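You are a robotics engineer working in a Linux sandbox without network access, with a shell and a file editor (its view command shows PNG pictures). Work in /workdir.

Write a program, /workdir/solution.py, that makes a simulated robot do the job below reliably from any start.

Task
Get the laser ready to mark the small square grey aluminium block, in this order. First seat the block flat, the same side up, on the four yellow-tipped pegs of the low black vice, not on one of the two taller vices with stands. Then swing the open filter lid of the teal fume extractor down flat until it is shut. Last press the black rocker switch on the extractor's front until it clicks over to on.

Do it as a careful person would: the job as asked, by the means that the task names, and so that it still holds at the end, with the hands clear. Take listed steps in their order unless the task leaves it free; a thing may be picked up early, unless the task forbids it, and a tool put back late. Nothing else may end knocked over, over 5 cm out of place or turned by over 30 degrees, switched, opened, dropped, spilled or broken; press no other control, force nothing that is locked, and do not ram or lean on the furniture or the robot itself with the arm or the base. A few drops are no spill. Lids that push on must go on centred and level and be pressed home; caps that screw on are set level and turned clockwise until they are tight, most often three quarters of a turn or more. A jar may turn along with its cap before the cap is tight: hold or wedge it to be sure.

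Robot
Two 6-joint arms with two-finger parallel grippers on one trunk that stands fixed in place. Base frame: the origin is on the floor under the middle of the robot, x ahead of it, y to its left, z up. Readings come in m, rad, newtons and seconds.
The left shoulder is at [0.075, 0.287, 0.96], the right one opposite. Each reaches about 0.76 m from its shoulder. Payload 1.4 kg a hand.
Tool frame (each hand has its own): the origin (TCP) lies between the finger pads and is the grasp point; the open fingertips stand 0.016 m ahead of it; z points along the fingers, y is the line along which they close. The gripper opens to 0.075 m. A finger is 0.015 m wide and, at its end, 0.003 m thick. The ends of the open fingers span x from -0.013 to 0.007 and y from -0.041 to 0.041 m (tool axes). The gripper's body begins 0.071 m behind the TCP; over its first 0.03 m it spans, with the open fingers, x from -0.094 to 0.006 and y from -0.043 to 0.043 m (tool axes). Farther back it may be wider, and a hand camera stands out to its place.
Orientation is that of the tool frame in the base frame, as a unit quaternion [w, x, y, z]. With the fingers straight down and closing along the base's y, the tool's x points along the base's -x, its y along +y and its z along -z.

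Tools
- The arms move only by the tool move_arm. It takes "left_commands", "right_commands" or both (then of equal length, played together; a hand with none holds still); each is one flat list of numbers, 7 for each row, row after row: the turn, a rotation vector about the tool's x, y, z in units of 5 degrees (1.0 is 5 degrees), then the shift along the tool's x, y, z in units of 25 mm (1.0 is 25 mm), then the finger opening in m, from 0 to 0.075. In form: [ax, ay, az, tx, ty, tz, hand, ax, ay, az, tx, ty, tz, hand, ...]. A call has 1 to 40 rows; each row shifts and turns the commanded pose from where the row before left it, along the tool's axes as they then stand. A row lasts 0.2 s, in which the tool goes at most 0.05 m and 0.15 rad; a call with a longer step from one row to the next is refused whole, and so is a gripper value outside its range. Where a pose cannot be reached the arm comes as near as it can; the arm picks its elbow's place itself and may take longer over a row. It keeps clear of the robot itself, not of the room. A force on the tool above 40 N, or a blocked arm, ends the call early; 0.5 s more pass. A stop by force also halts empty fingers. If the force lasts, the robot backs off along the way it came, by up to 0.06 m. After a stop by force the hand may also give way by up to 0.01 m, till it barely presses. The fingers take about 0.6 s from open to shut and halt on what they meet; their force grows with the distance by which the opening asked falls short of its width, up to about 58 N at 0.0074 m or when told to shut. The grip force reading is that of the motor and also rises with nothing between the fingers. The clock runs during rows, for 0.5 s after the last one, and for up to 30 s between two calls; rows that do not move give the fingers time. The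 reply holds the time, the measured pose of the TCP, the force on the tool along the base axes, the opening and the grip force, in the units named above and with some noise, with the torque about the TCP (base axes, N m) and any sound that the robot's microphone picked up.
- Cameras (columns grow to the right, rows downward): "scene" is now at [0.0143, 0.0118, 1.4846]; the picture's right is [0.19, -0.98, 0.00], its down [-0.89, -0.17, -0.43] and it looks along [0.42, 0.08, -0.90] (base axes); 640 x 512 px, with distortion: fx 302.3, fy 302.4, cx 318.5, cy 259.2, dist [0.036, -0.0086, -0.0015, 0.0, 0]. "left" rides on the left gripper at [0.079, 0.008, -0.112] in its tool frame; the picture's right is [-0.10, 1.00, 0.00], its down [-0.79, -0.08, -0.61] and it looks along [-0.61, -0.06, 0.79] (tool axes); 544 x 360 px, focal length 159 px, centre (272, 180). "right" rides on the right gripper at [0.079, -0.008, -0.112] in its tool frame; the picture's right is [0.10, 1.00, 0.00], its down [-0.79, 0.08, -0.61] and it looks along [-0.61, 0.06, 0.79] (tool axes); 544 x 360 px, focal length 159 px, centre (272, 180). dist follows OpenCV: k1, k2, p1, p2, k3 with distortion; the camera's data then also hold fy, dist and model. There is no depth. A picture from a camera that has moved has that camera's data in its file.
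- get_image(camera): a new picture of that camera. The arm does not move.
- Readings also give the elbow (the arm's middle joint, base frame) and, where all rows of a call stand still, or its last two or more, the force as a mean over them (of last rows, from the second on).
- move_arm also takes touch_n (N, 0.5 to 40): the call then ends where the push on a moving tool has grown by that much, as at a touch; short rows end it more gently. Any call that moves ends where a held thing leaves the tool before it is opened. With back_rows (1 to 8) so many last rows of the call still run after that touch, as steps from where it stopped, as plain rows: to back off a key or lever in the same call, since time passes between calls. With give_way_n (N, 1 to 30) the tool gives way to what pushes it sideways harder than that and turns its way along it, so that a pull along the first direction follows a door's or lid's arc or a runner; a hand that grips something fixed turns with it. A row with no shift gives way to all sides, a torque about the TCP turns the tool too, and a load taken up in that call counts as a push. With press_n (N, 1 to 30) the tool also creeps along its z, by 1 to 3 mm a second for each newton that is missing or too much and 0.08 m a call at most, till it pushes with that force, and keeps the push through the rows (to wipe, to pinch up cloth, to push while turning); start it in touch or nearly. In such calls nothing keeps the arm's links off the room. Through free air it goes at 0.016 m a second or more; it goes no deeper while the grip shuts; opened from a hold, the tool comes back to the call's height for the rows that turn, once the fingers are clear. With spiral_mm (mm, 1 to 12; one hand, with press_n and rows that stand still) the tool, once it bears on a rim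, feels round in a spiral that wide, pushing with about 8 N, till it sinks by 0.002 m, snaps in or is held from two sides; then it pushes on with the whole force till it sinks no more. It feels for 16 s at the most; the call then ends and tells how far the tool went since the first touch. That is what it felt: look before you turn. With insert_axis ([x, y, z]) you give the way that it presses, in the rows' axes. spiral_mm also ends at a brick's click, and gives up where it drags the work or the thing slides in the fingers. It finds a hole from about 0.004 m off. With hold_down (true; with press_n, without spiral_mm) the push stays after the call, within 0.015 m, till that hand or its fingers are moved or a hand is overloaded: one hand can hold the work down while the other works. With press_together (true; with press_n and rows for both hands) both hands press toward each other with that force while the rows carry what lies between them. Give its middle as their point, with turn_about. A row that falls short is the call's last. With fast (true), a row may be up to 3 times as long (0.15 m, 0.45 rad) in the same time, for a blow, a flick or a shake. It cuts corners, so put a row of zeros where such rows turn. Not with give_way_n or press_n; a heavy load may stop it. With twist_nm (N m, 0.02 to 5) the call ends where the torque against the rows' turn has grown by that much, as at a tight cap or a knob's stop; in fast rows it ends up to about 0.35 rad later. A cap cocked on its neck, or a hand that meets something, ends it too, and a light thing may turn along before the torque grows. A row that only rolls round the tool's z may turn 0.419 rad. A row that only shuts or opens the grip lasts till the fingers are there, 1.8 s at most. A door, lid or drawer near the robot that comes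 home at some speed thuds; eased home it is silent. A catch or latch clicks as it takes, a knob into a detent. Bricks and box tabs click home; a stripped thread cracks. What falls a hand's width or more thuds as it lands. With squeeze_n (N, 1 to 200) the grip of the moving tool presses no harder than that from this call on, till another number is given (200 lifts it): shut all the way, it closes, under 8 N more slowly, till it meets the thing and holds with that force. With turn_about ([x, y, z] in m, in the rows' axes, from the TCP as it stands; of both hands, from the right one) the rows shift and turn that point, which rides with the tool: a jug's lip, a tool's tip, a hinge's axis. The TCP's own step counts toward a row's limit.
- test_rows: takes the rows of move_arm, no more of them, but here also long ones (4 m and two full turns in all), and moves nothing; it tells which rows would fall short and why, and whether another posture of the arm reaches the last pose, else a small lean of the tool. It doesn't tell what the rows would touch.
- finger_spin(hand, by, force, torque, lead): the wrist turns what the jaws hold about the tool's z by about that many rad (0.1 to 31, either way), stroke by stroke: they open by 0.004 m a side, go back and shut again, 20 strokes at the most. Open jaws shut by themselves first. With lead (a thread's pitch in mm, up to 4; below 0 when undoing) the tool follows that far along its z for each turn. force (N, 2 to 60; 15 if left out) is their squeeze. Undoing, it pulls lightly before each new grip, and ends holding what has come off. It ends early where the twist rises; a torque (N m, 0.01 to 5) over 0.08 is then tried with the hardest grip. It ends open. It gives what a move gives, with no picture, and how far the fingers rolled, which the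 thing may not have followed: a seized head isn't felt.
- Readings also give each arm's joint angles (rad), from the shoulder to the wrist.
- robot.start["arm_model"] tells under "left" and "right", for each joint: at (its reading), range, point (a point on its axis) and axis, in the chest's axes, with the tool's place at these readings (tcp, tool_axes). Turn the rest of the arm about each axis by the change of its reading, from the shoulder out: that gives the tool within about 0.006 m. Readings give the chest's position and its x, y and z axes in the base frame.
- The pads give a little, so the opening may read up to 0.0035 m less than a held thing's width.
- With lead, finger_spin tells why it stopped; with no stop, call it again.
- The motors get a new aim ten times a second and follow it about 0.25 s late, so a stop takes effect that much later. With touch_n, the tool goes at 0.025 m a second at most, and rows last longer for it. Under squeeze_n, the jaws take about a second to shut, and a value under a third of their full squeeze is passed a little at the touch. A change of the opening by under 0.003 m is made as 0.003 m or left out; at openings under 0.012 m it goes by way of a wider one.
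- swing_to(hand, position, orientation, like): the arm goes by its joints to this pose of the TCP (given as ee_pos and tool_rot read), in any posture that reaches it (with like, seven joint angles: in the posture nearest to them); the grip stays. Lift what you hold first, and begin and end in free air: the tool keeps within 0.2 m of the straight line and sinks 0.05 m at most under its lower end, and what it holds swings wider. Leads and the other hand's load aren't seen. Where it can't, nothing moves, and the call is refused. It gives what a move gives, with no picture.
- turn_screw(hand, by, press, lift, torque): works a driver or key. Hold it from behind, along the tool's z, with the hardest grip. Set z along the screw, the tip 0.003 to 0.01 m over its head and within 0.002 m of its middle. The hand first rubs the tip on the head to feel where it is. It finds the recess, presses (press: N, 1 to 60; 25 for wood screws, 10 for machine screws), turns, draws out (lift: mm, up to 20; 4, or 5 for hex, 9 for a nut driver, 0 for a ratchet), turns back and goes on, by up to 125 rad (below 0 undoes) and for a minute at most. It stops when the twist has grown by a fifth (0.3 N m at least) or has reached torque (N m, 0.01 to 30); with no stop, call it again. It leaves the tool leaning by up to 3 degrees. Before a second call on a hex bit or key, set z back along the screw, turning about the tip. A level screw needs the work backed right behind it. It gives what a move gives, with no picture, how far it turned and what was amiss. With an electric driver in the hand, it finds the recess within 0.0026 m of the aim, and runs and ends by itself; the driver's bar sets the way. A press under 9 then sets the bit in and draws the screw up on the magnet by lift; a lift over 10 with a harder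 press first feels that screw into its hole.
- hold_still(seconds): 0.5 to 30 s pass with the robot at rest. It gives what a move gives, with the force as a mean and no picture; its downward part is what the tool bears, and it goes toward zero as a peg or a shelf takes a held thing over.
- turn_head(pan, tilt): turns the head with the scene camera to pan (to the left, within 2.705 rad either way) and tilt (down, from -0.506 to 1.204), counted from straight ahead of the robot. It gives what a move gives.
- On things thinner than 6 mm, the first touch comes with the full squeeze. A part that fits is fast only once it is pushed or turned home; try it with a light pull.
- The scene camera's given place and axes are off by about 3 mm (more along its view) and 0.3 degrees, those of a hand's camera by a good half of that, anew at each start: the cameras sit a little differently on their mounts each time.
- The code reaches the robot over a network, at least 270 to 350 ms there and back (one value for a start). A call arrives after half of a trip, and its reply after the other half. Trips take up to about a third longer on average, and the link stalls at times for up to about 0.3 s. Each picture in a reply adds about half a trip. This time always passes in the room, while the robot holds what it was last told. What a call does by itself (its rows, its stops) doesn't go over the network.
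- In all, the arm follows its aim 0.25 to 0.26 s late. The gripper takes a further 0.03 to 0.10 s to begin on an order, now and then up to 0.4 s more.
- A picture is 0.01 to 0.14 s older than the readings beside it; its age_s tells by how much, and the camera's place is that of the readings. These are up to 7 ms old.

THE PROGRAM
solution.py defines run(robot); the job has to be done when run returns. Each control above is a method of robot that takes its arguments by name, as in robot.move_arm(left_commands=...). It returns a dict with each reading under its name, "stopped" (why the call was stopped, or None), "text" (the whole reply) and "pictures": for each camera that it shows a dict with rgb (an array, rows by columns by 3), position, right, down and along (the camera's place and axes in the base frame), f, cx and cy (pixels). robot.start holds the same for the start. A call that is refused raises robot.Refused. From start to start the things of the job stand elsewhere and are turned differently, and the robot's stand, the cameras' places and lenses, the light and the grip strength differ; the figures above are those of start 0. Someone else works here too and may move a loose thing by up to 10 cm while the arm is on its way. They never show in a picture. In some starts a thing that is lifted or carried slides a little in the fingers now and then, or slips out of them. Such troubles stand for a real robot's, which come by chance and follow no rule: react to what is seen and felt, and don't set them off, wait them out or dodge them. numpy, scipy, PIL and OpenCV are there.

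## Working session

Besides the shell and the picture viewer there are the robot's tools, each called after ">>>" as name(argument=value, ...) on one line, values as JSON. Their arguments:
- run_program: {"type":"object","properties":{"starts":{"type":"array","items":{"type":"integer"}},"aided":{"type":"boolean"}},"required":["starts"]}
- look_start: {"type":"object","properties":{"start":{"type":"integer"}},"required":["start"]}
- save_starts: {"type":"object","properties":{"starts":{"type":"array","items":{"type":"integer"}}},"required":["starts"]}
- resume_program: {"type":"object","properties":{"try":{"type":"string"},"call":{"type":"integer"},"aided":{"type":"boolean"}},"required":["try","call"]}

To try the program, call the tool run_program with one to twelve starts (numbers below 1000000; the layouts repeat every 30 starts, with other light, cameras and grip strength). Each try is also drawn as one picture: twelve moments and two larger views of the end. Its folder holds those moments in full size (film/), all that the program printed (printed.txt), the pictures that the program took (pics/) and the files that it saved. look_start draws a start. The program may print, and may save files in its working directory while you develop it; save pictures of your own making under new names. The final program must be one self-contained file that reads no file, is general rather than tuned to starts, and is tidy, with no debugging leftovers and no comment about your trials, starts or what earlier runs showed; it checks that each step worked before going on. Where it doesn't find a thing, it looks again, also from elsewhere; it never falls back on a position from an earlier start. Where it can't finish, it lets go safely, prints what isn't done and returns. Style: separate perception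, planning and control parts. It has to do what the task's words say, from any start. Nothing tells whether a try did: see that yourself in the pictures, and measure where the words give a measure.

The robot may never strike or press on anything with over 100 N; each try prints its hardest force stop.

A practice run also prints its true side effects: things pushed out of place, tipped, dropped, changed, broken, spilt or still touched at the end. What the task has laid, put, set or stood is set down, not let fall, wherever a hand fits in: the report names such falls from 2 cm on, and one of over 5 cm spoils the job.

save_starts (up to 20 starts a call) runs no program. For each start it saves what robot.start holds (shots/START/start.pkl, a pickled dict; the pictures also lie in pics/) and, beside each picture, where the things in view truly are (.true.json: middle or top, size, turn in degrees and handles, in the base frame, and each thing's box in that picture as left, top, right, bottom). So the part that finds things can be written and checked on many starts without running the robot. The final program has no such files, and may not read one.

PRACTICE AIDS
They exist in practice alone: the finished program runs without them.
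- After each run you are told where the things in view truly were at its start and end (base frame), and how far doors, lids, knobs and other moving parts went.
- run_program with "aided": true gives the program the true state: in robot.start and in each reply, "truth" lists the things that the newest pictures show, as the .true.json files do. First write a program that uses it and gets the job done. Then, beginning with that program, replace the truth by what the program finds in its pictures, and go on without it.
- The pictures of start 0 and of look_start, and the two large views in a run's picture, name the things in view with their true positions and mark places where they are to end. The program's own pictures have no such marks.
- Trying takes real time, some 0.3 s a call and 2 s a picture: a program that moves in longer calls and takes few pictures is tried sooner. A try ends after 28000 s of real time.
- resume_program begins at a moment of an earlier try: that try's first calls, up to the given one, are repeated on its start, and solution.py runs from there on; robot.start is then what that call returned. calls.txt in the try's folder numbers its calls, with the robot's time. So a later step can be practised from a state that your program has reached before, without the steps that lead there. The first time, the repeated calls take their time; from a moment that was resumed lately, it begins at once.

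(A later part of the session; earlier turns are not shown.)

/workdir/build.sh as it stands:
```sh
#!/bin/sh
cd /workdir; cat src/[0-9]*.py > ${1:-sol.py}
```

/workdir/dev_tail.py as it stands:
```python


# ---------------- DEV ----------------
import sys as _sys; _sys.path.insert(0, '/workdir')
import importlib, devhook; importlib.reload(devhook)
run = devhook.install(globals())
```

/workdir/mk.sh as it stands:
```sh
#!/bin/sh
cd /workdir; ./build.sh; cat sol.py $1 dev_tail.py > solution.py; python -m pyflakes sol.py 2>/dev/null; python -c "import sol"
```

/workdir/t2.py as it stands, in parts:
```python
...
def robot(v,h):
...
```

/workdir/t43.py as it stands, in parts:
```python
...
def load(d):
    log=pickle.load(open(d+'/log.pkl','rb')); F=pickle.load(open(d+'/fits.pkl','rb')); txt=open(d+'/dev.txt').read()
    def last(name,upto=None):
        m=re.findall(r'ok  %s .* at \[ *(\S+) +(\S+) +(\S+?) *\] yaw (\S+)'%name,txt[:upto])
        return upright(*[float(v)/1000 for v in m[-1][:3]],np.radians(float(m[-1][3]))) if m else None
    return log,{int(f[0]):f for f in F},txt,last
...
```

View /workdir/v/a.png

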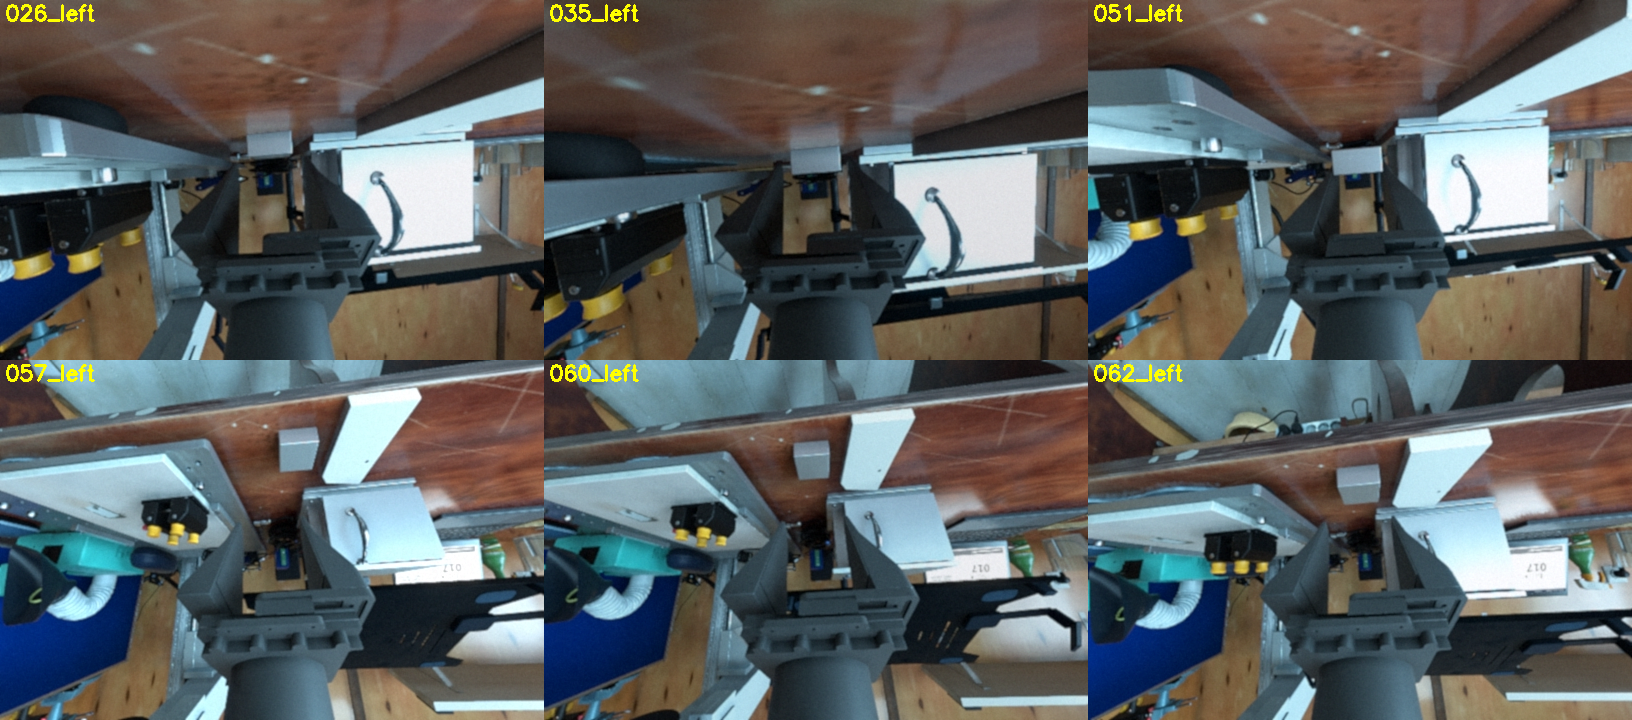

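View /workdir/v/b.png

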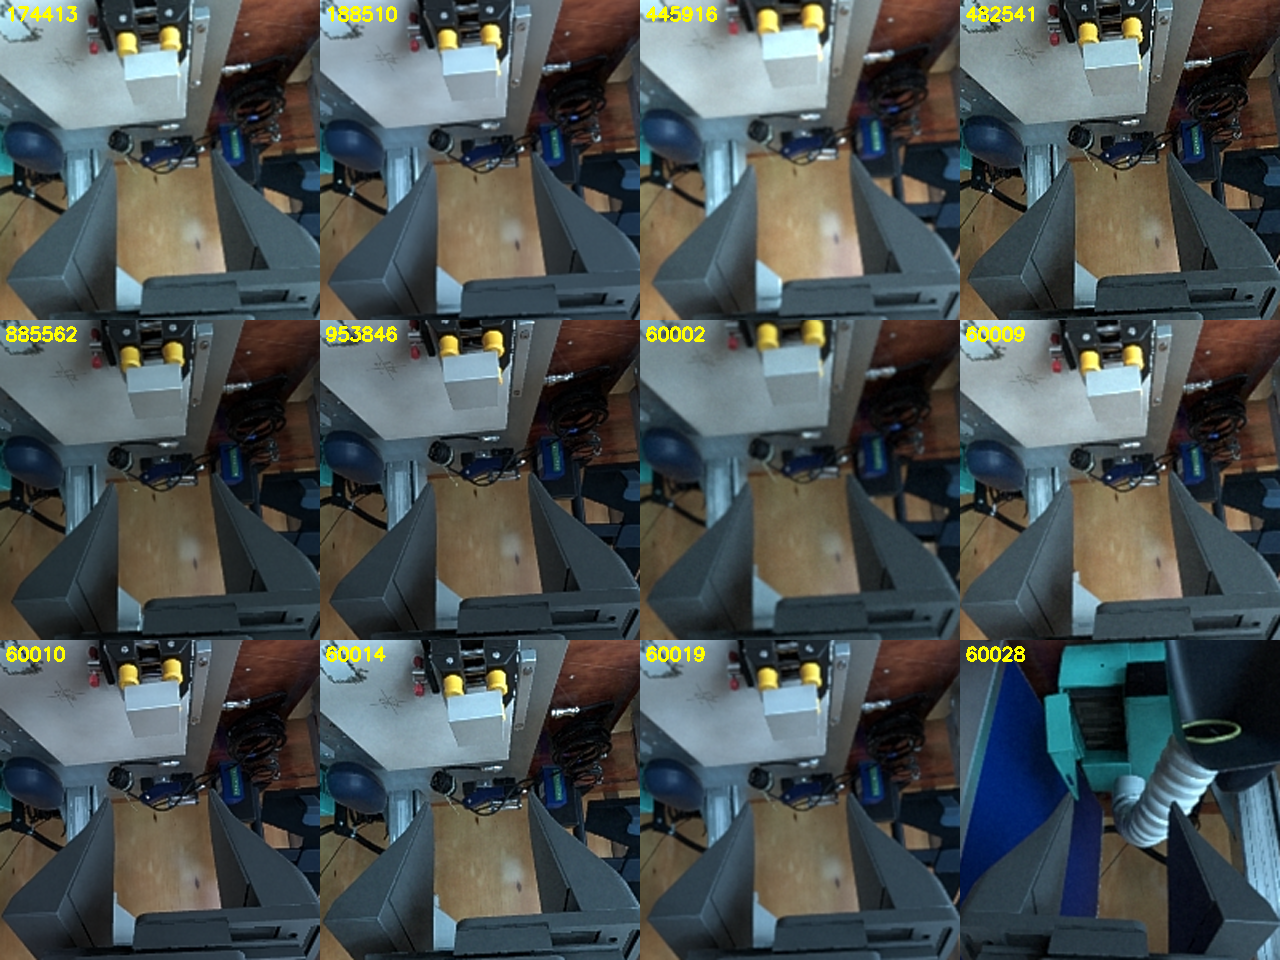

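```bash
cd /workdir && python - <<'E'
import pickle, cv2, numpy as np
L=pickle.load(open('runs/028_start100/log.pkl','rb'))
seen=set()
for r in L:
    for t in r.get('truth') or []:
        if t['name']=='aluminium block' and tuple(t) not in seen:
            seen.add(tuple(t)); print(t)
ims=[cv2.imread('runs/030_start60028/pics/%s.png'%n) for n in ('080_right','085_right')]
cv2.imwrite('v/a.png',np.hstack(ims))
E
cat x_fall.py | head -30; grep -l -i "tilt\|upside\|tipped" runs/02[2-5]*/printed.txt 2>/dev/null | head
```

```text
{'name': 'aluminium block', 'centre': [0.366, 0.314, 0.76], 'size': [0.04, 0.04, 0.02], 'yaw': 180.0, 'tilt': 0, 'foot_top_z': [0.75, 0.77]}


def _fall(crew):
    crew.find_station(); crew.rest(*crew.arms); crew.find_station(); crew.scan(EXTRACTOR)
    crew.scene.note(VICE, Placement(upright(0.3765, 0.1726, 0.838, 0), doubt(0.003, 0.0003, 0.05, 2)))
    crew.scene.note_fall(seat_of(crew.scene) @ pose((-0.01, 0.005, 0.02)))
STEPS = (('fall', _fall), STEPS[1])
```

View /workdir/v/a.png

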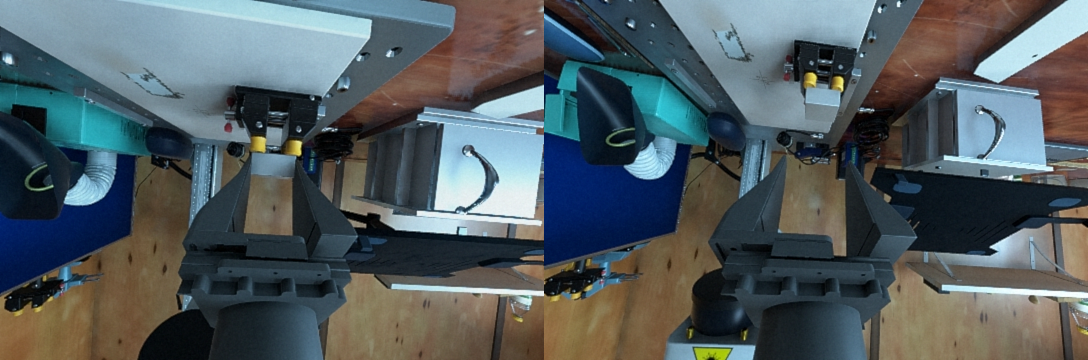

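```bash
cd /workdir && cat > solution.py <<'E'
def run(robot):
    reply = robot.get_image(camera='scene')
    print([t for t in reply.get('truth') or [] if t['name'] == 'aluminium block'])
E
tail -2 runs/030_start60002/calls.txt
```

```text
185 248.6 s turn_head
186 248.9 s get_image
```

>>> resume_program(try="030_start60002", call=186, aided=true)

```text
start 60002: the program ran to its end; ended at 250 s after 1 calls; force stops 0; side effects: none; picture: runs/031_start60002/film.png
truly, at the start (base frame, m): aluminium block middle [0.507, 0.371, 0.76], turned 6.0 degrees; flat peg vice pegs top [0.47, 0.224, 0.824], turned -90.0 degrees; extractor filter lid middle [0.62, -0.251, 0.854], turned to 80.0 degrees (shut 0.0, open 88.0); extractor switch middle [0.576, -0.163, 0.804], turned to -12.0 degrees (shut -12.0, open 12.0); white plastic block middle [0.431, 0.468, 0.757], turned -90.0 degrees; mouse menu button middle [0.483, -0.154, 0.775], slid to -0.0 (shut 0.0, open 0.001); mouse click button middle [0.486, -0.177, 0.775], slid to -0.0 (shut 0.0, open 0.001); lens locker door middle [0.506, 0.517, 0.827], turned to 0.0 degrees (shut 0.0, open 100.0); tray side clamp middle [0.541, 0.309, 0.976], slid to 0.0 (shut 0.0, open 0.064); wireless mouse middle [0.503, -0.164, 0.767], turned -83.0 degrees; key strap middle [0.544, -0.297, 1.098]; wooden stick middle [0.489, -0.082, 0.753], turned -90.0 degrees; long hex key middle [0.504, -0.097, 0.752], turned -90.0 degrees; laptop tray middle [0.582, 0.512, 0.985], turned to -0.0 degrees (shut 0.0, open 40.0); short hex key middle [0.517, -0.102, 0.752], turned -90.0 degrees; laser key middle [0.522, -0.35, 1.113], turned to -0.0 degrees (shut 0.0, open 90.0)
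truly, at the end (base frame, m): aluminium block middle [0.473, 0.222, 0.848], turned 0.0 degrees; flat peg vice pegs top [0.47, 0.224, 0.824], turned -90.0 degrees; extractor filter lid middle [0.623, -0.217, 0.831], turned to -0.0 degrees (shut 0.0, open 88.0); extractor switch middle [0.576, -0.163, 0.806], turned to 12.0 degrees (shut -12.0, open 12.0); tray side clamp middle [0.541, 0.309, 0.976], slid to 0.0 (shut 0.0, open 0.064); key strap middle [0.544, -0.297, 1.098]; laser key middle [0.522, -0.35, 1.113], turned to -0.0 degrees (shut 0.0, open 90.0); emergency stop middle [0.519, -0.405, 1.116], slid to 0.0 (shut 0.0, open 0.007); white plastic block middle [0.431, 0.468, 0.757], turned -90.0 degrees; mouse click button middle [0.486, -0.177, 0.775], slid to -0.0 (shut 0.0, open 0.001); lens locker door middle [0.506, 0.517, 0.827], turned to 0.0 degrees (shut 0.0, open 100.0); mouse menu button middle [0.483, -0.154, 0.775], slid to -0.0 (shut 0.0, open 0.001); laptop tray middle [0.582, 0.512, 0.985], turned to -0.0 degrees (shut 0.0, open 40.0); flat peg vice middle [0.47, 0.222, 0.811], turned -90.0 degrees; wireless mouse middle [0.503, -0.164, 0.767], turned -83.0 degrees; flat peg vice jaw middle [0.47, 0.204, 0.811], slid to 0.0 (shut -0.018, open 0.002)
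truly, parts that move: extractor filter lid turns from 0 (shut) to 88 (open) degrees: 80 at the start, -0 to 80 on the way, -0 at the end; extractor switch turns from -12 (shut) to 12 (open) degrees: -12 at the start, -12 to 12 on the way, 12 at the end; mouse menu button slides from 0 (shut) to 1 (open) mm: -0 at the start, -0 to -0 on the way, -0 at the end; mouse click button slides from 0 (shut) to 1 (open) mm: -0 at the start, -0 to -0 on the way, -0 at the end; lens locker door turns from 0 (shut) to 100 (open) degrees: 0 at the start, 0 to 0 on the way, 0 at the end; tray side clamp slides from 0 (shut) to 64 (open) mm: 0 at the start, 0 to 0 on the way, 0 at the end; laptop tray turns from 0 (shut) to 40 (open) degrees: -0 at the start, -0 to -0 on the way, -0 at the end; laser key turns from 0 (shut) to 90 (open) degrees: -0 at the start, -0 to -0 on the way, -0 at the end
[{'name': 'aluminium block', 'centre': [0.473, 0.222, 0.848], 'size': [0.04, 0.04, 0.02], 'yaw': 0.0, 'tilt': 0, 'foot_top_z': [0.838, 0.858]}]
```

```bash
cd /workdir && cp cand_029.py solution.py && cmp solution.py runs/030_start60002/solution.py && echo restored; python -c "
import random; r=random.SystemRandom(); print([(30*r.randrange(100,33000)+k) for k in (1,3,5,24,29,17)])"
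```

```text
restored
[405421, 202743, 18545, 782154, 950639, 80567]
```

>>> run_program(starts=[405421,202743,18545,782154,950639,80567])

```text
start 405421: the program ran to its end; ended at 217 s after 152 calls; force stops 0; side effects: none; picture: runs/032_start405421/film.png
truly, at the start (base frame, m): aluminium block middle [0.449, 0.334, 0.76], turned -88.0 degrees; flat peg vice pegs top [0.47, 0.224, 0.824], turned -90.0 degrees; extractor filter lid middle [0.62, -0.251, 0.854], turned to 80.0 degrees (shut 0.0, open 88.0); lens cap middle [0.522, 0.129, 1.09], turned -90.0 degrees; key strap middle [0.544, -0.297, 1.098]; flat peg vice screw middle [0.47, 0.177, 0.802], turned to 0.0 degrees (shut 0.0, open 360.0); flat peg vice jaw middle [0.47, 0.204, 0.811], slid to -0.0 (shut -0.018, open 0.002); mouse menu button middle [0.483, -0.154, 0.775], slid to -0.0 (shut 0.0, open 0.001); laser key middle [0.522, -0.35, 1.113], turned to -0.0 degrees (shut 0.0, open 90.0); mouse click button middle [0.486, -0.177, 0.775], slid to -0.0 (shut 0.0, open 0.001); flat peg vice middle [0.47, 0.222, 0.811], turned -90.0 degrees; wireless mouse middle [0.503, -0.164, 0.767], turned -83.0 degrees; wooden stick middle [0.489, -0.082, 0.753], turned -90.0 degrees; long hex key middle [0.504, -0.097, 0.752], turned -90.0 degrees; emergency stop middle [0.519, -0.405, 1.116], slid to 0.0 (shut 0.0, open 0.007); tray side clamp middle [0.541, 0.309, 0.976], slid to 0.0 (shut 0.0, open 0.064)
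truly, at the end (base frame, m): aluminium block middle [0.469, 0.222, 0.848], turned -89.0 degrees; flat peg vice pegs top [0.47, 0.224, 0.824], turned -90.0 degrees; extractor filter lid middle [0.623, -0.217, 0.831], turned to -0.0 degrees (shut 0.0, open 88.0); extractor switch middle [0.576, -0.163, 0.806], turned to 12.0 degrees (shut -12.0, open 12.0); key strap middle [0.544, -0.297, 1.098]; laser key middle [0.522, -0.35, 1.113], turned to -0.0 degrees (shut 0.0, open 90.0); tray side clamp middle [0.541, 0.309, 0.976], slid to 0.0 (shut 0.0, open 0.064); emergency stop middle [0.519, -0.405, 1.116], slid to 0.0 (shut 0.0, open 0.007); white plastic block middle [0.431, 0.468, 0.757], turned -90.0 degrees; lens locker door middle [0.506, 0.517, 0.827], turned to 0.0 degrees (shut 0.0, open 100.0); mouse click button middle [0.486, -0.177, 0.775], slid to -0.0 (shut 0.0, open 0.001); mouse wheel middle [0.479, -0.167, 0.772], turned to -0.0 degrees (shut 0.0, open 360.0); mouse menu button middle [0.483, -0.154, 0.775], slid to -0.0 (shut 0.0, open 0.001); laptop tray middle [0.582, 0.512, 0.985], turned to -0.0 degrees (shut 0.0, open 40.0); wireless mouse middle [0.503, -0.164, 0.767], turned -83.0 degrees; stop screw middle [0.438, 0.272, 0.779], turned -90.0 degrees
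truly, parts that move: extractor filter lid turns from 0 (shut) to 88 (open) degrees: 80 at the start, -0 to 80 on the way, -0 at the end; flat peg vice screw turns from 0 (shut) to 360 (open) degrees: 0 at the start, 0 to 0 on the way, -0 at the end; flat peg vice jaw slides from -18 (shut) to 2 (open) mm: -0 at the start, -0 to -0 on the way, 0 at the end; mouse menu button slides from 0 (shut) to 1 (open) mm: -0 at the start, -0 to -0 on the way, -0 at the end; laser key turns from 0 (shut) to 90 (open) degrees: -0 at the start, -0 to -0 on the way, -0 at the end; mouse click button slides from 0 (shut) to 1 (open) mm: -0 at the start, -0 to -0 on the way, -0 at the end; emergency stop slides from 0 (shut) to 7 (open) mm: 0 at the start, 0 to 0 on the way, 0 at the end; tray side clamp slides from 0 (shut) to 64 (open) mm: 0 at the start, 0 to 0 on the way, 0 at the end
The block is seated, the lid is shut and the extractor is on.

start 202743: the program ran to its end; ended at 228 s after 158 calls; force stops 0; side effects: none; picture: runs/032_start202743/film.png
truly, at the start (base frame, m): aluminium block middle [0.393, 0.339, 0.76], turned 130.0 degrees; flat peg vice pegs top [0.42, 0.174, 0.824], turned -90.0 degrees; extractor filter lid middle [0.57, -0.301, 0.854], turned to 80.0 degrees (shut 0.0, open 88.0); extractor switch middle [0.526, -0.213, 0.804], turned to -12.0 degrees (shut -12.0, open 12.0); mouse menu button middle [0.433, -0.204, 0.775], slid to -0.0 (shut 0.0, open 0.001); mouse click button middle [0.436, -0.227, 0.775], slid to -0.0 (shut 0.0, open 0.001); lens cap middle [0.472, 0.079, 1.09], turned -90.0 degrees; key strap middle [0.494, -0.347, 1.098]; flat peg vice screw middle [0.42, 0.127, 0.802], turned to 0.0 degrees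 (shut 0.0, open 360.0); flat peg vice jaw middle [0.42, 0.154, 0.811], slid to -0.0 (shut -0.018, open 0.002); wireless mouse middle [0.453, -0.214, 0.767], turned -83.0 degrees; flat peg vice middle [0.42, 0.172, 0.811], turned -90.0 degrees; wooden stick middle [0.439, -0.132, 0.753], turned -90.0 degrees; long hex key middle [0.454, -0.147, 0.752], turned -90.0 degrees; laser key middle [0.472, -0.4, 1.113], turned to -0.0 degrees (shut 0.0, open 90.0); short hex key middle [0.467, -0.152, 0.752], turned -90.0 degrees
truly, at the end (base frame, m): aluminium block middle [0.42, 0.169, 0.848], turned 91.0 degrees; flat peg vice pegs top [0.42, 0.174, 0.824], turned -90.0 degrees; extractor filter lid middle [0.573, -0.267, 0.831], turned to -0.0 degrees (shut 0.0, open 88.0); extractor switch middle [0.526, -0.213, 0.806], turned to 12.0 degrees (shut -12.0, open 12.0); laser key middle [0.472, -0.4, 1.113], turned to -0.0 degrees (shut 0.0, open 90.0); emergency stop middle [0.469, -0.455, 1.116], slid to 0.0 (shut 0.0, open 0.007); key strap middle [0.494, -0.347, 1.098]; tray side clamp middle [0.491, 0.259, 0.976], slid to 0.0 (shut 0.0, open 0.064); laptop tray middle [0.532, 0.462, 0.985], turned to -0.0 degrees (shut 0.0, open 40.0); lens locker door middle [0.456, 0.467, 0.827], turned to 0.0 degrees (shut 0.0, open 100.0); white plastic block middle [0.381, 0.418, 0.757], turned -90.0 degrees; sheet clamp bar middle [0.528, -0.472, 1.166], turned -92.0 degrees; spare key middle [0.531, -0.362, 1.174], turned -91.0 degrees; stop screw middle [0.388, 0.222, 0.779], turned -90.0 degrees; mouse click button middle [0.436, -0.227, 0.775], slid to -0.0 (shut 0.0, open 0.001); aluminium lens locker middle [0.523, 0.454, 0.831], turned -90.0 degrees
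truly, parts that move: extractor filter lid turns from 0 (shut) to 88 (open) degrees: 80 at the start, -0 to 80 on the way, -0 at the end; extractor switch turns from -12 (shut) to 12 (open) degrees: -12 at the start, -12 to 12 on the way, 12 at the end; mouse menu button slides from 0 (shut) to 1 (open) mm: -0 at the start, -0 to -0 on the way, -0 at the end; mouse click button slides from 0 (shut) to 1 (open) mm: -0 at the start, -0 to -0 on the way, -0 at the end; flat peg vice screw turns from 0 (shut) to 360 (open) degrees: 0 at the start, 0 to 0 on the way, -0 at the end; flat peg vice jaw slides from -18 (shut) to 2 (open) mm: -0 at the start, -0 to -0 on the way, 0 at the end; laser key turns from 0 (shut) to 90 (open) degrees: -0 at the start, -0 to -0 on the way, -0 at the end; tray side clamp slides from 0 (shut) to 64 (open) mm: 0 at the start, 0 to 0 on the way, 0 at the end
The block is seated, the lid is shut and the extractor is on.

start 18545: the program ran to its end; ended at 225 s after 157 calls; force stops 0; side effects: none; picture: runs/032_start18545/film.png
truly, at the start (base frame, m): aluminium block middle [0.414, 0.297, 0.76], turned -83.0 degrees; flat peg vice pegs top [0.42, 0.174, 0.824], turned -90.0 degrees; extractor filter lid middle [0.57, -0.301, 0.854], turned to 80.0 degrees (shut 0.0, open 88.0); extractor switch middle [0.526, -0.213, 0.804], turned to -12.0 degrees (shut -12.0, open 12.0); lens cap middle [0.472, 0.079, 1.09], turned -90.0 degrees; key strap middle [0.494, -0.347, 1.098]; mouse click button middle [0.436, -0.227, 0.775], slid to -0.0 (shut 0.0, open 0.001); flat peg vice screw middle [0.42, 0.127, 0.802], turned to 0.0 degrees (shut 0.0, open 360.0); mouse menu button middle [0.433, -0.204, 0.775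], slid to -0.0 (shut 0.0, open 0.001); flat peg vice jaw middle [0.42, 0.154, 0.811], slid to -0.0 (shut -0.018, open 0.002); wireless mouse middle [0.453, -0.214, 0.767], turned -83.0 degrees; flat peg vice middle [0.42, 0.172, 0.811], turned -90.0 degrees; emergency stop middle [0.469, -0.455, 1.116], slid to 0.0 (shut 0.0, open 0.007); wooden stick middle [0.439, -0.132, 0.753], turned -90.0 degrees; long hex key middle [0.454, -0.147, 0.752], turned -90.0 degrees; short hex key middle [0.467, -0.152, 0.752], turned -90.0 degrees
truly, at the end (base frame, m): aluminium block middle [0.419, 0.173, 0.848], turned -89.0 degrees; flat peg vice pegs top [0.42, 0.174, 0.824], turned -90.0 degrees; extractor filter lid middle [0.574, -0.267, 0.831], turned to -0.0 degrees (shut 0.0, open 88.0); extractor switch middle [0.527, -0.213, 0.806], turned to 12.0 degrees (shut -12.0, open 12.0); key strap middle [0.494, -0.347, 1.098]; laser key middle [0.472, -0.4, 1.113], turned to -0.0 degrees (shut 0.0, open 90.0); tray side clamp middle [0.491, 0.259, 0.976], slid to 0.0 (shut 0.0, open 0.064); laptop tray middle [0.532, 0.462, 0.985], turned to -0.0 degrees (shut 0.0, open 40.0); lens locker door middle [0.456, 0.467, 0.827], turned to 0.0 degrees (shut 0.0, open 100.0); emergency stop middle [0.469, -0.455, 1.116], slid to 0.0 (shut 0.0, open 0.007); mouse click button middle [0.436, -0.227, 0.775], slid to -0.0 (shut 0.0, open 0.001); mouse wheel middle [0.429, -0.217, 0.772], turned to -0.0 degrees (shut 0.0, open 360.0); white plastic block middle [0.381, 0.418, 0.757], turned -90.0 degrees; mouse menu button middle [0.433, -0.204, 0.775], slid to -0.0 (shut 0.0, open 0.001); wireless mouse middle [0.453, -0.214, 0.767], turned -83.0 degrees; spare key middle [0.531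, -0.362, 1.174], turned -91.0 degrees
truly, parts that move: extractor filter lid turns from 0 (shut) to 88 (open) degrees: 80 at the start, -0 to 80 on the way, -0 at the end; extractor switch turns from -12 (shut) to 12 (open) degrees: -12 at the start, -12 to 12 on the way, 12 at the end; mouse click button slides from 0 (shut) to 1 (open) mm: -0 at the start, -0 to -0 on the way, -0 at the end; flat peg vice screw turns from 0 (shut) to 360 (open) degrees: 0 at the start, 0 to 0 on the way, 0 at the end; mouse menu button slides from 0 (shut) to 1 (open) mm: -0 at the start, -0 to -0 on the way, -0 at the end; flat peg vice jaw slides from -18 (shut) to 2 (open) mm: -0 at the start, -0 to -0 on the way, -0 at the end; emergency stop slides from 0 (shut) to 7 (open) mm: 0 at the start, 0 to 0 on the way, 0 at the end; tray side clamp slides from 0 (shut) to 64 (open) mm: 0 at the start, 0 to 0 on the way, 0 at the end
The block is seated, the lid is shut and the extractor is on.

start 782154: the program ran to its end; ended at 299 s after 222 calls; force stops 0; side effects: none; picture: runs/032_start782154/film.png
truly, at the start (base frame, m): aluminium block middle [0.41, 0.334, 0.76], turned -84.0 degrees; flat peg vice pegs top [0.42, 0.224, 0.824], turned -90.0 degrees; extractor filter lid middle [0.57, -0.251, 0.854], turned to 80.0 degrees (shut 0.0, open 88.0); extractor switch middle [0.526, -0.163, 0.804], turned to -12.0 degrees (shut -12.0, open 12.0); key strap middle [0.494, -0.297, 1.098]; laser key middle [0.472, -0.35, 1.113], turned to -0.0 degrees (shut 0.0, open 90.0); lens cap middle [0.472, 0.129, 1.09], turned -90.0 degrees; emergency stop middle [0.469, -0.405, 1.116], slid to 0.0 (shut 0.0, open 0.007); flat peg vice screw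 middle [0.42, 0.177, 0.802], turned to 0.0 degrees (shut 0.0, open 360.0); flat peg vice jaw middle [0.42, 0.204, 0.811], slid to -0.0 (shut -0.018, open 0.002); mouse click button middle [0.436, -0.177, 0.775], slid to -0.0 (shut 0.0, open 0.001); mouse menu button middle [0.433, -0.154, 0.775], slid to -0.0 (shut 0.0, open 0.001); spare key middle [0.531, -0.312, 1.174], turned -91.0 degrees; flat peg vice middle [0.42, 0.222, 0.811], turned -90.0 degrees; wireless mouse middle [0.453, -0.164, 0.767], turned -83.0 degrees; laser source button middle [0.485, -0.464, 1.117], slid to -0.0 (shut 0.0, open 0.003)
truly, at the end (base frame, m): aluminium block middle [0.421, 0.223, 0.848], turned -90.0 degrees; flat peg vice pegs top [0.42, 0.224, 0.824], turned -90.0 degrees; extractor filter lid middle [0.573, -0.217, 0.831], turned to -0.0 degrees (shut 0.0, open 88.0); extractor switch middle [0.526, -0.163, 0.806], turned to 12.0 degrees (shut -12.0, open 12.0); key strap middle [0.494, -0.297, 1.098]; laser key middle [0.472, -0.35, 1.113], turned to -0.0 degrees (shut 0.0, open 90.0); emergency stop middle [0.469, -0.405, 1.116], slid to 0.0 (shut 0.0, open 0.007); mouse click button middle [0.436, -0.177, 0.775], slid to -0.0 (shut 0.0, open 0.001); mouse wheel middle [0.429, -0.167, 0.772], turned to -0.0 degrees (shut 0.0, open 360.0); mouse menu button middle [0.433, -0.154, 0.775], slid to -0.0 (shut 0.0, open 0.001); tray side clamp middle [0.491, 0.309, 0.976], slid to 0.0 (shut 0.0, open 0.064); wireless mouse middle [0.453, -0.164, 0.767], turned -83.0 degrees; white plastic block middle [0.381, 0.468, 0.757], turned -90.0 degrees; spare key middle [0.531, -0.312, 1.174], turned -91.0 degrees; lens locker door middle [0.456, 0.517, 0.827], turned to 0.0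 degrees (shut 0.0, open 100.0); stop screw middle [0.388, 0.272, 0.779], turned -90.0 degrees
truly, parts that move: extractor filter lid turns from 0 (shut) to 88 (open) degrees: 80 at the start, -0 to 80 on the way, -0 at the end; extractor switch turns from -12 (shut) to 12 (open) degrees: -12 at the start, -12 to 12 on the way, 12 at the end; laser key turns from 0 (shut) to 90 (open) degrees: -0 at the start, -0 to -0 on the way, -0 at the end; emergency stop slides from 0 (shut) to 7 (open) mm: 0 at the start, 0 to 0 on the way, 0 at the end; flat peg vice screw turns from 0 (shut) to 360 (open) degrees: 0 at the start, 0 to 0 on the way, -0 at the end; flat peg vice jaw slides from -18 (shut) to 2 (open) mm: -0 at the start, -0 to -0 on the way, 0 at the end; mouse click button slides from 0 (shut) to 1 (open) mm: -0 at the start, -0 to -0 on the way, -0 at the end; mouse menu button slides from 0 (shut) to 1 (open) mm: -0 at the start, -0 to -0 on the way, -0 at the end
The block is seated, the lid is shut and the extractor is on.

start 950639: the program ran to its end; ended at 260 s after 186 calls; force stops 0; side effects: none; picture: runs/032_start950639/film.png
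truly, at the start (base frame, m): aluminium block middle [0.516, 0.298, 0.76], turned 3.0 degrees; flat peg vice pegs top [0.47, 0.174, 0.824], turned -90.0 degrees; extractor filter lid middle [0.62, -0.301, 0.854], turned to 80.0 degrees (shut 0.0, open 88.0); extractor switch middle [0.576, -0.213, 0.804], turned to -12.0 degrees (shut -12.0, open 12.0); mouse menu button middle [0.483, -0.204, 0.775], slid to -0.0 (shut 0.0, open 0.001); mouse click button middle [0.486, -0.227, 0.775], slid to -0.0 (shut 0.0, open 0.001); white plastic block middle [0.431, 0.418, 0.757], turned -90.0 degrees; lens locker door middle [0.506, 0.467, 0.827], turned to 0.0 degrees (shut 0.0, open 100.0); key strap middle [0.544, -0.347, 1.098]; wireless mouse middle [0.503, -0.214, 0.767], turned -83.0 degrees; wooden stick middle [0.489, -0.132, 0.753], turned -90.0 degrees; long hex key middle [0.504, -0.147, 0.752], turned -90.0 degrees; laptop tray middle [0.582, 0.462, 0.985], turned to -0.0 degrees (shut 0.0, open 40.0); tray side clamp middle [0.541, 0.259, 0.976], slid to 0.0 (shut 0.0, open 0.064); short hex key middle [0.517, -0.152, 0.752], turned -90.0 degrees; emergency stop middle [0.519, -0.455, 1.116], slid to 0.0 (shut 0.0, open 0.007)
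truly, at the end (base frame, m): aluminium block middle [0.469, 0.172, 0.848], turned 2.0 degrees; flat peg vice pegs top [0.47, 0.174, 0.824], turned -90.0 degrees; extractor filter lid middle [0.625, -0.267, 0.831], turned to -0.0 degrees (shut 0.0, open 88.0); extractor switch middle [0.578, -0.213, 0.806], turned to 12.0 degrees (shut -12.0, open 12.0); key strap middle [0.544, -0.347, 1.098]; laser key middle [0.522, -0.4, 1.113], turned to -0.0 degrees (shut 0.0, open 90.0); tray side clamp middle [0.541, 0.259, 0.976], slid to 0.0 (shut 0.0, open 0.064); lens locker door middle [0.506, 0.467, 0.827], turned to 0.0 degrees (shut 0.0, open 100.0); white plastic block middle [0.431, 0.418, 0.757], turned -90.0 degrees; laptop tray middle [0.582, 0.462, 0.985], turned to -0.0 degrees (shut 0.0, open 40.0); mouse click button middle [0.486, -0.227, 0.775], slid to -0.0 (shut 0.0, open 0.001); emergency stop middle [0.519, -0.455, 1.116], slid to 0.0 (shut 0.0, open 0.007); mouse wheel middle [0.479, -0.217, 0.772], turned to -0.0 degrees (shut 0.0, open 360.0); mouse menu button middle [0.483, -0.204, 0.775], slid to -0.0 (shut 0.0, open 0.001); wireless mouse middle [0.503, -0.214, 0.767], turned -83.0 degrees; stop screw middle [0.438, 0.222, 0.779], turned -90.0 degrees
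truly, parts that move: extractor filter lid turns from 0 (shut) to 88 (open) degrees: 80 at the start, -0 to 80 on the way, -0 at the end; extractor switch turns from -12 (shut) to 12 (open) degrees: -12 at the start, -12 to 12 on the way, 12 at the end; mouse menu button slides from 0 (shut) to 1 (open) mm: -0 at the start, -0 to -0 on the way, -0 at the end; mouse click button slides from 0 (shut) to 1 (open) mm: -0 at the start, -0 to -0 on the way, -0 at the end; lens locker door turns from 0 (shut) to 100 (open) degrees: 0 at the start, 0 to 0 on the way, 0 at the end; laptop tray turns from 0 (shut) to 40 (open) degrees: -0 at the start, -0 to -0 on the way, -0 at the end; tray side clamp slides from 0 (shut) to 64 (open) mm: 0 at the start, 0 to 0 on the way, 0 at the end; emergency stop slides from 0 (shut) to 7 (open) mm: 0 at the start, 0 to 0 on the way, 0 at the end
The block is seated, the lid is shut and the extractor is on.

start 80567: the program ran to its end; ended at 244 s after 155 calls; force stops 0; side effects: none; picture: runs/032_start80567/film.png
truly, at the start (base frame, m): aluminium block middle [0.345, 0.386, 0.76], turned 166.0 degrees; flat peg vice pegs top [0.42, 0.224, 0.824], turned -90.0 degrees; extractor filter lid middle [0.57, -0.251, 0.854], turned to 80.0 degrees (shut 0.0, open 88.0); extractor switch middle [0.526, -0.163, 0.804], turned to -12.0 degrees (shut -12.0, open 12.0); lens cap middle [0.472, 0.129, 1.09], turned -90.0 degrees; key strap middle [0.494, -0.297, 1.098]; flat peg vice screw middle [0.42, 0.177, 0.802], turned to 0.0 degrees (shut 0.0, open 360.0); flat peg vice jaw middle [0.42, 0.204, 0.811], slid to -0.0 (shut -0.018, open 0.002); laser key middle [0.472, -0.35, 1.113], turned to -0.0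 degrees (shut 0.0, open 90.0); flat peg vice middle [0.42, 0.222, 0.811], turned -90.0 degrees; mouse click button middle [0.436, -0.177, 0.775], slid to -0.0 (shut 0.0, open 0.001); mouse menu button middle [0.433, -0.154, 0.775], slid to -0.0 (shut 0.0, open 0.001); emergency stop middle [0.469, -0.405, 1.116], slid to 0.0 (shut 0.0, open 0.007); wireless mouse middle [0.453, -0.164, 0.767], turned -83.0 degrees; white backing tile middle [0.492, 0.156, 0.78], turned -90.0 degrees; tray side clamp middle [0.491, 0.309, 0.976], slid to 0.0 (shut 0.0, open 0.064)
truly, at the end (base frame, m): aluminium block middle [0.419, 0.223, 0.848], turned -179.0 degrees; flat peg vice pegs top [0.42, 0.224, 0.824], turned -90.0 degrees; extractor filter lid middle [0.574, -0.217, 0.831], turned to -0.0 degrees (shut 0.0, open 88.0); extractor switch middle [0.527, -0.162, 0.806], turned to 12.0 degrees (shut -12.0, open 12.0); key strap middle [0.494, -0.297, 1.098]; laser key middle [0.472, -0.35, 1.113], turned to -0.0 degrees (shut 0.0, open 90.0); emergency stop middle [0.469, -0.405, 1.116], slid to 0.0 (shut 0.0, open 0.007); mouse click button middle [0.436, -0.177, 0.775], slid to -0.0 (shut 0.0, open 0.001); mouse wheel middle [0.429, -0.167, 0.772], turned to -0.0 degrees (shut 0.0, open 360.0); mouse menu button middle [0.433, -0.154, 0.775], slid to -0.0 (shut 0.0, open 0.001); tray side clamp middle [0.491, 0.309, 0.976], slid to 0.0 (shut 0.0, open 0.064); wireless mouse middle [0.453, -0.164, 0.767], turned -83.0 degrees; spare key middle [0.531, -0.312, 1.174], turned -91.0 degrees; white plastic block middle [0.381, 0.468, 0.757], turned -90.0 degrees; lens locker door middle [0.456, 0.517, 0.827], turned to 0.0 degrees (shut 0.0, open 100.0); laser source button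 middle [0.485, -0.464, 1.117], slid to -0.0 (shut 0.0, open 0.003)
truly, parts that move: extractor filter lid turns from 0 (shut) to 88 (open) degrees: 80 at the start, -0 to 80 on the way, -0 at the end; extractor switch turns from -12 (shut) to 12 (open) degrees: -12 at the start, -12 to 12 on the way, 12 at the end; flat peg vice screw turns from 0 (shut) to 360 (open) degrees: 0 at the start, 0 to 0 on the way, -0 at the end; flat peg vice jaw slides from -18 (shut) to 2 (open) mm: -0 at the start, -0 to -0 on the way, 0 at the end; laser key turns from 0 (shut) to 90 (open) degrees: -0 at the start, -0 to -0 on the way, -0 at the end; mouse click button slides from 0 (shut) to 1 (open) mm: -0 at the start, -0 to -0 on the way, -0 at the end; mouse menu button slides from 0 (shut) to 1 (open) mm: -0 at the start, -0 to -0 on the way, -0 at the end; emergency stop slides from 0 (shut) to 7 (open) mm: 0 at the start, 0 to 0 on the way, 0 at the end
The block is seated, the lid is shut and the extractor is on.
```

```bash
cd /workdir && for d in runs/032_*; do echo "$d hold_still: $(grep hold_still $d/calls.txt | tr '\n' ';') pics $(ls $d/pics/*.png | wc -l)"; done; cmp solution.py cand_029.py && echo same
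```

```text
runs/032_start18545 hold_still:  pics 27
runs/032_start202743 hold_still:  pics 29
runs/032_start405421 hold_still:  pics 27
runs/032_start782154 hold_still:  pics 34
runs/032_start80567 hold_still:  pics 29
runs/032_start950639 hold_still: 43 56.3 s hold_still; pics 32
same
```

```bash
cd /workdir && ./mk.sh && cmp sol.py cand_029.py && echo "same sources"
```

```text
same sources
```

>>> run_program(starts=[202743,782154,950639], aided=true)

```text
start 202743: the program ran to its end; ended at 208 s after 149 calls; force stops 0; side effects: none; picture: runs/033_start202743/film.png
truly, at the start (base frame, m): aluminium block middle [0.393, 0.339, 0.76], turned 130.0 degrees; flat peg vice pegs top [0.42, 0.174, 0.824], turned -90.0 degrees; extractor filter lid middle [0.57, -0.301, 0.854], turned to 80.0 degrees (shut 0.0, open 88.0); extractor switch middle [0.526, -0.213, 0.804], turned to -12.0 degrees (shut -12.0, open 12.0); mouse menu button middle [0.433, -0.204, 0.775], slid to -0.0 (shut 0.0, open 0.001); mouse click button middle [0.436, -0.227, 0.775], slid to -0.0 (shut 0.0, open 0.001); lens cap middle [0.472, 0.079, 1.09], turned -90.0 degrees; key strap middle [0.494, -0.347, 1.098]; flat peg vice screw middle [0.42, 0.127, 0.802], turned to 0.0 degrees (shut 0.0, open 360.0); flat peg vice jaw middle [0.42, 0.154, 0.811], slid to -0.0 (shut -0.018, open 0.002); wireless mouse middle [0.453, -0.214, 0.767], turned -83.0 degrees; flat peg vice middle [0.42, 0.172, 0.811], turned -90.0 degrees; wooden stick middle [0.439, -0.132, 0.753], turned -90.0 degrees; long hex key middle [0.454, -0.147, 0.752], turned -90.0 degrees; laser key middle [0.472, -0.4, 1.113], turned to -0.0 degrees (shut 0.0, open 90.0); short hex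 key middle [0.467, -0.152, 0.752], turned -90.0 degrees
truly, at the end (base frame, m): aluminium block middle [0.42, 0.173, 0.848], turned 91.0 degrees; flat peg vice pegs top [0.42, 0.174, 0.824], turned -90.0 degrees; extractor filter lid middle [0.573, -0.267, 0.831], turned to -0.0 degrees (shut 0.0, open 88.0); extractor switch middle [0.527, -0.212, 0.806], turned to 12.0 degrees (shut -12.0, open 12.0); laser key middle [0.472, -0.4, 1.113], turned to -0.0 degrees (shut 0.0, open 90.0); emergency stop middle [0.469, -0.455, 1.116], slid to 0.0 (shut 0.0, open 0.007); key strap middle [0.494, -0.347, 1.098]; tray side clamp middle [0.491, 0.259, 0.976], slid to 0.0 (shut 0.0, open 0.064); laptop tray middle [0.532, 0.462, 0.985], turned to -0.0 degrees (shut 0.0, open 40.0); lens locker door middle [0.456, 0.467, 0.827], turned to 0.0 degrees (shut 0.0, open 100.0); white plastic block middle [0.381, 0.418, 0.757], turned -90.0 degrees; sheet clamp bar middle [0.528, -0.472, 1.166], turned -92.0 degrees; spare key middle [0.531, -0.362, 1.174], turned -91.0 degrees; stop screw middle [0.388, 0.222, 0.779], turned -90.0 degrees; mouse click button middle [0.436, -0.227, 0.775], slid to -0.0 (shut 0.0, open 0.001); aluminium lens locker middle [0.523, 0.454, 0.831], turned -90.0 degrees
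truly, parts that move: extractor filter lid turns from 0 (shut) to 88 (open) degrees: 80 at the start, -0 to 80 on the way, -0 at the end; extractor switch turns from -12 (shut) to 12 (open) degrees: -12 at the start, -12 to 12 on the way, 12 at the end; mouse menu button slides from 0 (shut) to 1 (open) mm: -0 at the start, -0 to -0 on the way, -0 at the end; mouse click button slides from 0 (shut) to 1 (open) mm: -0 at the start, -0 to -0 on the way, -0 at the end; flat peg vice screw turns from 0 (shut) to 360 (open) degrees: 0 at the start, 0 to 0 on the way, 0 at the end; flat peg vice jaw slides from -18 (shut) to 2 (open) mm: -0 at the start, -0 to -0 on the way, -0 at the end; laser key turns from 0 (shut) to 90 (open) degrees: -0 at the start, -0 to -0 on the way, -0 at the end; tray side clamp slides from 0 (shut) to 64 (open) mm: 0 at the start, 0 to 0 on the way, 0 at the end
END cpu 21.3 rss 152

The block is seated, the lid is shut and the extractor is on.

start 782154: the program ran to its end; ended at 219 s after 152 calls; force stops 0; side effects: none; picture: runs/033_start782154/film.png
truly, at the start (base frame, m): aluminium block middle [0.41, 0.334, 0.76], turned -84.0 degrees; flat peg vice pegs top [0.42, 0.224, 0.824], turned -90.0 degrees; extractor filter lid middle [0.57, -0.251, 0.854], turned to 80.0 degrees (shut 0.0, open 88.0); extractor switch middle [0.526, -0.163, 0.804], turned to -12.0 degrees (shut -12.0, open 12.0); key strap middle [0.494, -0.297, 1.098]; laser key middle [0.472, -0.35, 1.113], turned to -0.0 degrees (shut 0.0, open 90.0); lens cap middle [0.472, 0.129, 1.09], turned -90.0 degrees; emergency stop middle [0.469, -0.405, 1.116], slid to 0.0 (shut 0.0, open 0.007); flat peg vice screw middle [0.42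, 0.177, 0.802], turned to 0.0 degrees (shut 0.0, open 360.0); flat peg vice jaw middle [0.42, 0.204, 0.811], slid to -0.0 (shut -0.018, open 0.002); mouse click button middle [0.436, -0.177, 0.775], slid to -0.0 (shut 0.0, open 0.001); mouse menu button middle [0.433, -0.154, 0.775], slid to -0.0 (shut 0.0, open 0.001); spare key middle [0.531, -0.312, 1.174], turned -91.0 degrees; flat peg vice middle [0.42, 0.222, 0.811], turned -90.0 degrees; wireless mouse middle [0.453, -0.164, 0.767], turned -83.0 degrees; laser source button middle [0.485, -0.464, 1.117], slid to -0.0 (shut 0.0, open 0.003)
truly, at the end (base frame, m): aluminium block middle [0.418, 0.225, 0.848], turned -90.0 degrees; flat peg vice pegs top [0.42, 0.224, 0.824], turned -90.0 degrees; extractor filter lid middle [0.573, -0.217, 0.831], turned to -0.0 degrees (shut 0.0, open 88.0); extractor switch middle [0.526, -0.163, 0.806], turned to 12.0 degrees (shut -12.0, open 12.0); key strap middle [0.494, -0.297, 1.098]; laser key middle [0.472, -0.35, 1.113], turned to -0.0 degrees (shut 0.0, open 90.0); emergency stop middle [0.469, -0.405, 1.116], slid to 0.0 (shut 0.0, open 0.007); mouse click button middle [0.436, -0.177, 0.775], slid to -0.0 (shut 0.0, open 0.001); mouse wheel middle [0.429, -0.167, 0.772], turned to -0.0 degrees (shut 0.0, open 360.0); mouse menu button middle [0.433, -0.154, 0.775], slid to -0.0 (shut 0.0, open 0.001); tray side clamp middle [0.491, 0.309, 0.976], slid to 0.0 (shut 0.0, open 0.064); wireless mouse middle [0.453, -0.164, 0.767], turned -83.0 degrees; white plastic block middle [0.381, 0.468, 0.757], turned -90.0 degrees; spare key middle [0.531, -0.312, 1.174], turned -91.0 degrees; lens locker door middle [0.456, 0.517, 0.827], turned to 0.0 degrees (shut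 0.0, open 100.0); laptop tray middle [0.532, 0.512, 0.985], turned to -0.0 degrees (shut 0.0, open 40.0)
truly, parts that move: extractor filter lid turns from 0 (shut) to 88 (open) degrees: 80 at the start, -0 to 80 on the way, -0 at the end; extractor switch turns from -12 (shut) to 12 (open) degrees: -12 at the start, -12 to 12 on the way, 12 at the end; laser key turns from 0 (shut) to 90 (open) degrees: -0 at the start, -0 to -0 on the way, -0 at the end; emergency stop slides from 0 (shut) to 7 (open) mm: 0 at the start, 0 to 0 on the way, 0 at the end; flat peg vice screw turns from 0 (shut) to 360 (open) degrees: 0 at the start, 0 to 0 on the way, -0 at the end; flat peg vice jaw slides from -18 (shut) to 2 (open) mm: -0 at the start, -0 to -0 on the way, 0 at the end; mouse click button slides from 0 (shut) to 1 (open) mm: -0 at the start, -0 to -0 on the way, -0 at the end; mouse menu button slides from 0 (shut) to 1 (open) mm: -0 at the start, -0 to -0 on the way, -0 at the end
END cpu 20.0 rss 157

The block is seated, the lid is shut and the extractor is on.

start 950639: the program ran to its end; ended at 225 s after 155 calls; force stops 0; side effects: none; picture: runs/033_start950639/film.png
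truly, at the start (base frame, m): aluminium block middle [0.516, 0.298, 0.76], turned 3.0 degrees; flat peg vice pegs top [0.47, 0.174, 0.824], turned -90.0 degrees; extractor filter lid middle [0.62, -0.301, 0.854], turned to 80.0 degrees (shut 0.0, open 88.0); extractor switch middle [0.576, -0.213, 0.804], turned to -12.0 degrees (shut -12.0, open 12.0); mouse menu button middle [0.483, -0.204, 0.775], slid to -0.0 (shut 0.0, open 0.001); mouse click button middle [0.486, -0.227, 0.775], slid to -0.0 (shut 0.0, open 0.001); white plastic block middle [0.431, 0.418, 0.757], turned -90.0 degrees; lens locker door middle [0.506, 0.467, 0.827], turned to 0.0 degrees (shut 0.0, open 100.0); key strap middle [0.544, -0.347, 1.098]; wireless mouse middle [0.503, -0.214, 0.767], turned -83.0 degrees; wooden stick middle [0.489, -0.132, 0.753], turned -90.0 degrees; long hex key middle [0.504, -0.147, 0.752], turned -90.0 degrees; laptop tray middle [0.582, 0.462, 0.985], turned to -0.0 degrees (shut 0.0, open 40.0); tray side clamp middle [0.541, 0.259, 0.976], slid to 0.0 (shut 0.0, open 0.064); short hex key middle [0.517, -0.152, 0.752], turned -90.0 degrees; emergency stop middle [0.519, -0.455, 1.116], slid to 0.0 (shut 0.0, open 0.007)
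truly, at the end (base frame, m): aluminium block middle [0.469, 0.173, 0.848], turned 1.0 degrees; flat peg vice pegs top [0.47, 0.174, 0.824], turned -90.0 degrees; extractor filter lid middle [0.623, -0.267, 0.831], turned to -0.0 degrees (shut 0.0, open 88.0); extractor switch middle [0.576, -0.213, 0.806], turned to 12.0 degrees (shut -12.0, open 12.0); key strap middle [0.544, -0.347, 1.098]; laser key middle [0.522, -0.4, 1.113], turned to -0.0 degrees (shut 0.0, open 90.0); tray side clamp middle [0.541, 0.259, 0.976], slid to 0.0 (shut 0.0, open 0.064); lens locker door middle [0.506, 0.467, 0.827], turned to 0.0 degrees (shut 0.0, open 100.0); white plastic block middle [0.431, 0.418, 0.757], turned -90.0 degrees; laptop tray middle [0.582, 0.462, 0.985], turned to -0.0 degrees (shut 0.0, open 40.0); mouse click button middle [0.486, -0.227, 0.775], slid to -0.0 (shut 0.0, open 0.001); emergency stop middle [0.519, -0.455, 1.116], slid to 0.0 (shut 0.0, open 0.007); mouse wheel middle [0.479, -0.217, 0.772], turned to -0.0 degrees (shut 0.0, open 360.0); mouse menu button middle [0.483, -0.204, 0.775], slid to -0.0 (shut 0.0, open 0.001); wireless mouse middle [0.503, -0.214, 0.767], turned -83.0 degrees; stop screw middle [0.438, 0.222, 0.779], turned -90.0 degrees
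truly, parts that move: extractor filter lid turns from 0 (shut) to 88 (open) degrees: 80 at the start, -0 to 80 on the way, -0 at the end; extractor switch turns from -12 (shut) to 12 (open) degrees: -12 at the start, -12 to 12 on the way, 12 at the end; mouse menu button slides from 0 (shut) to 1 (open) mm: -0 at the start, -0 to -0 on the way, -0 at the end; mouse click button slides from 0 (shut) to 1 (open) mm: -0 at the start, -0 to -0 on the way, -0 at the end; lens locker door turns from 0 (shut) to 100 (open) degrees: 0 at the start, 0 to 0 on the way, 0 at the end; laptop tray turns from 0 (shut) to 40 (open) degrees: -0 at the start, -0 to -0 on the way, -0 at the end; tray side clamp slides from 0 (shut) to 64 (open) mm: 0 at the start, 0 to 0 on the way, 0 at the end; emergency stop slides from 0 (shut) to 7 (open) mm: 0 at the start, 0 to 0 on the way, 0 at the end
END cpu 19.8 rss 171

The block is seated, the lid is shut and the extractor is on.
```

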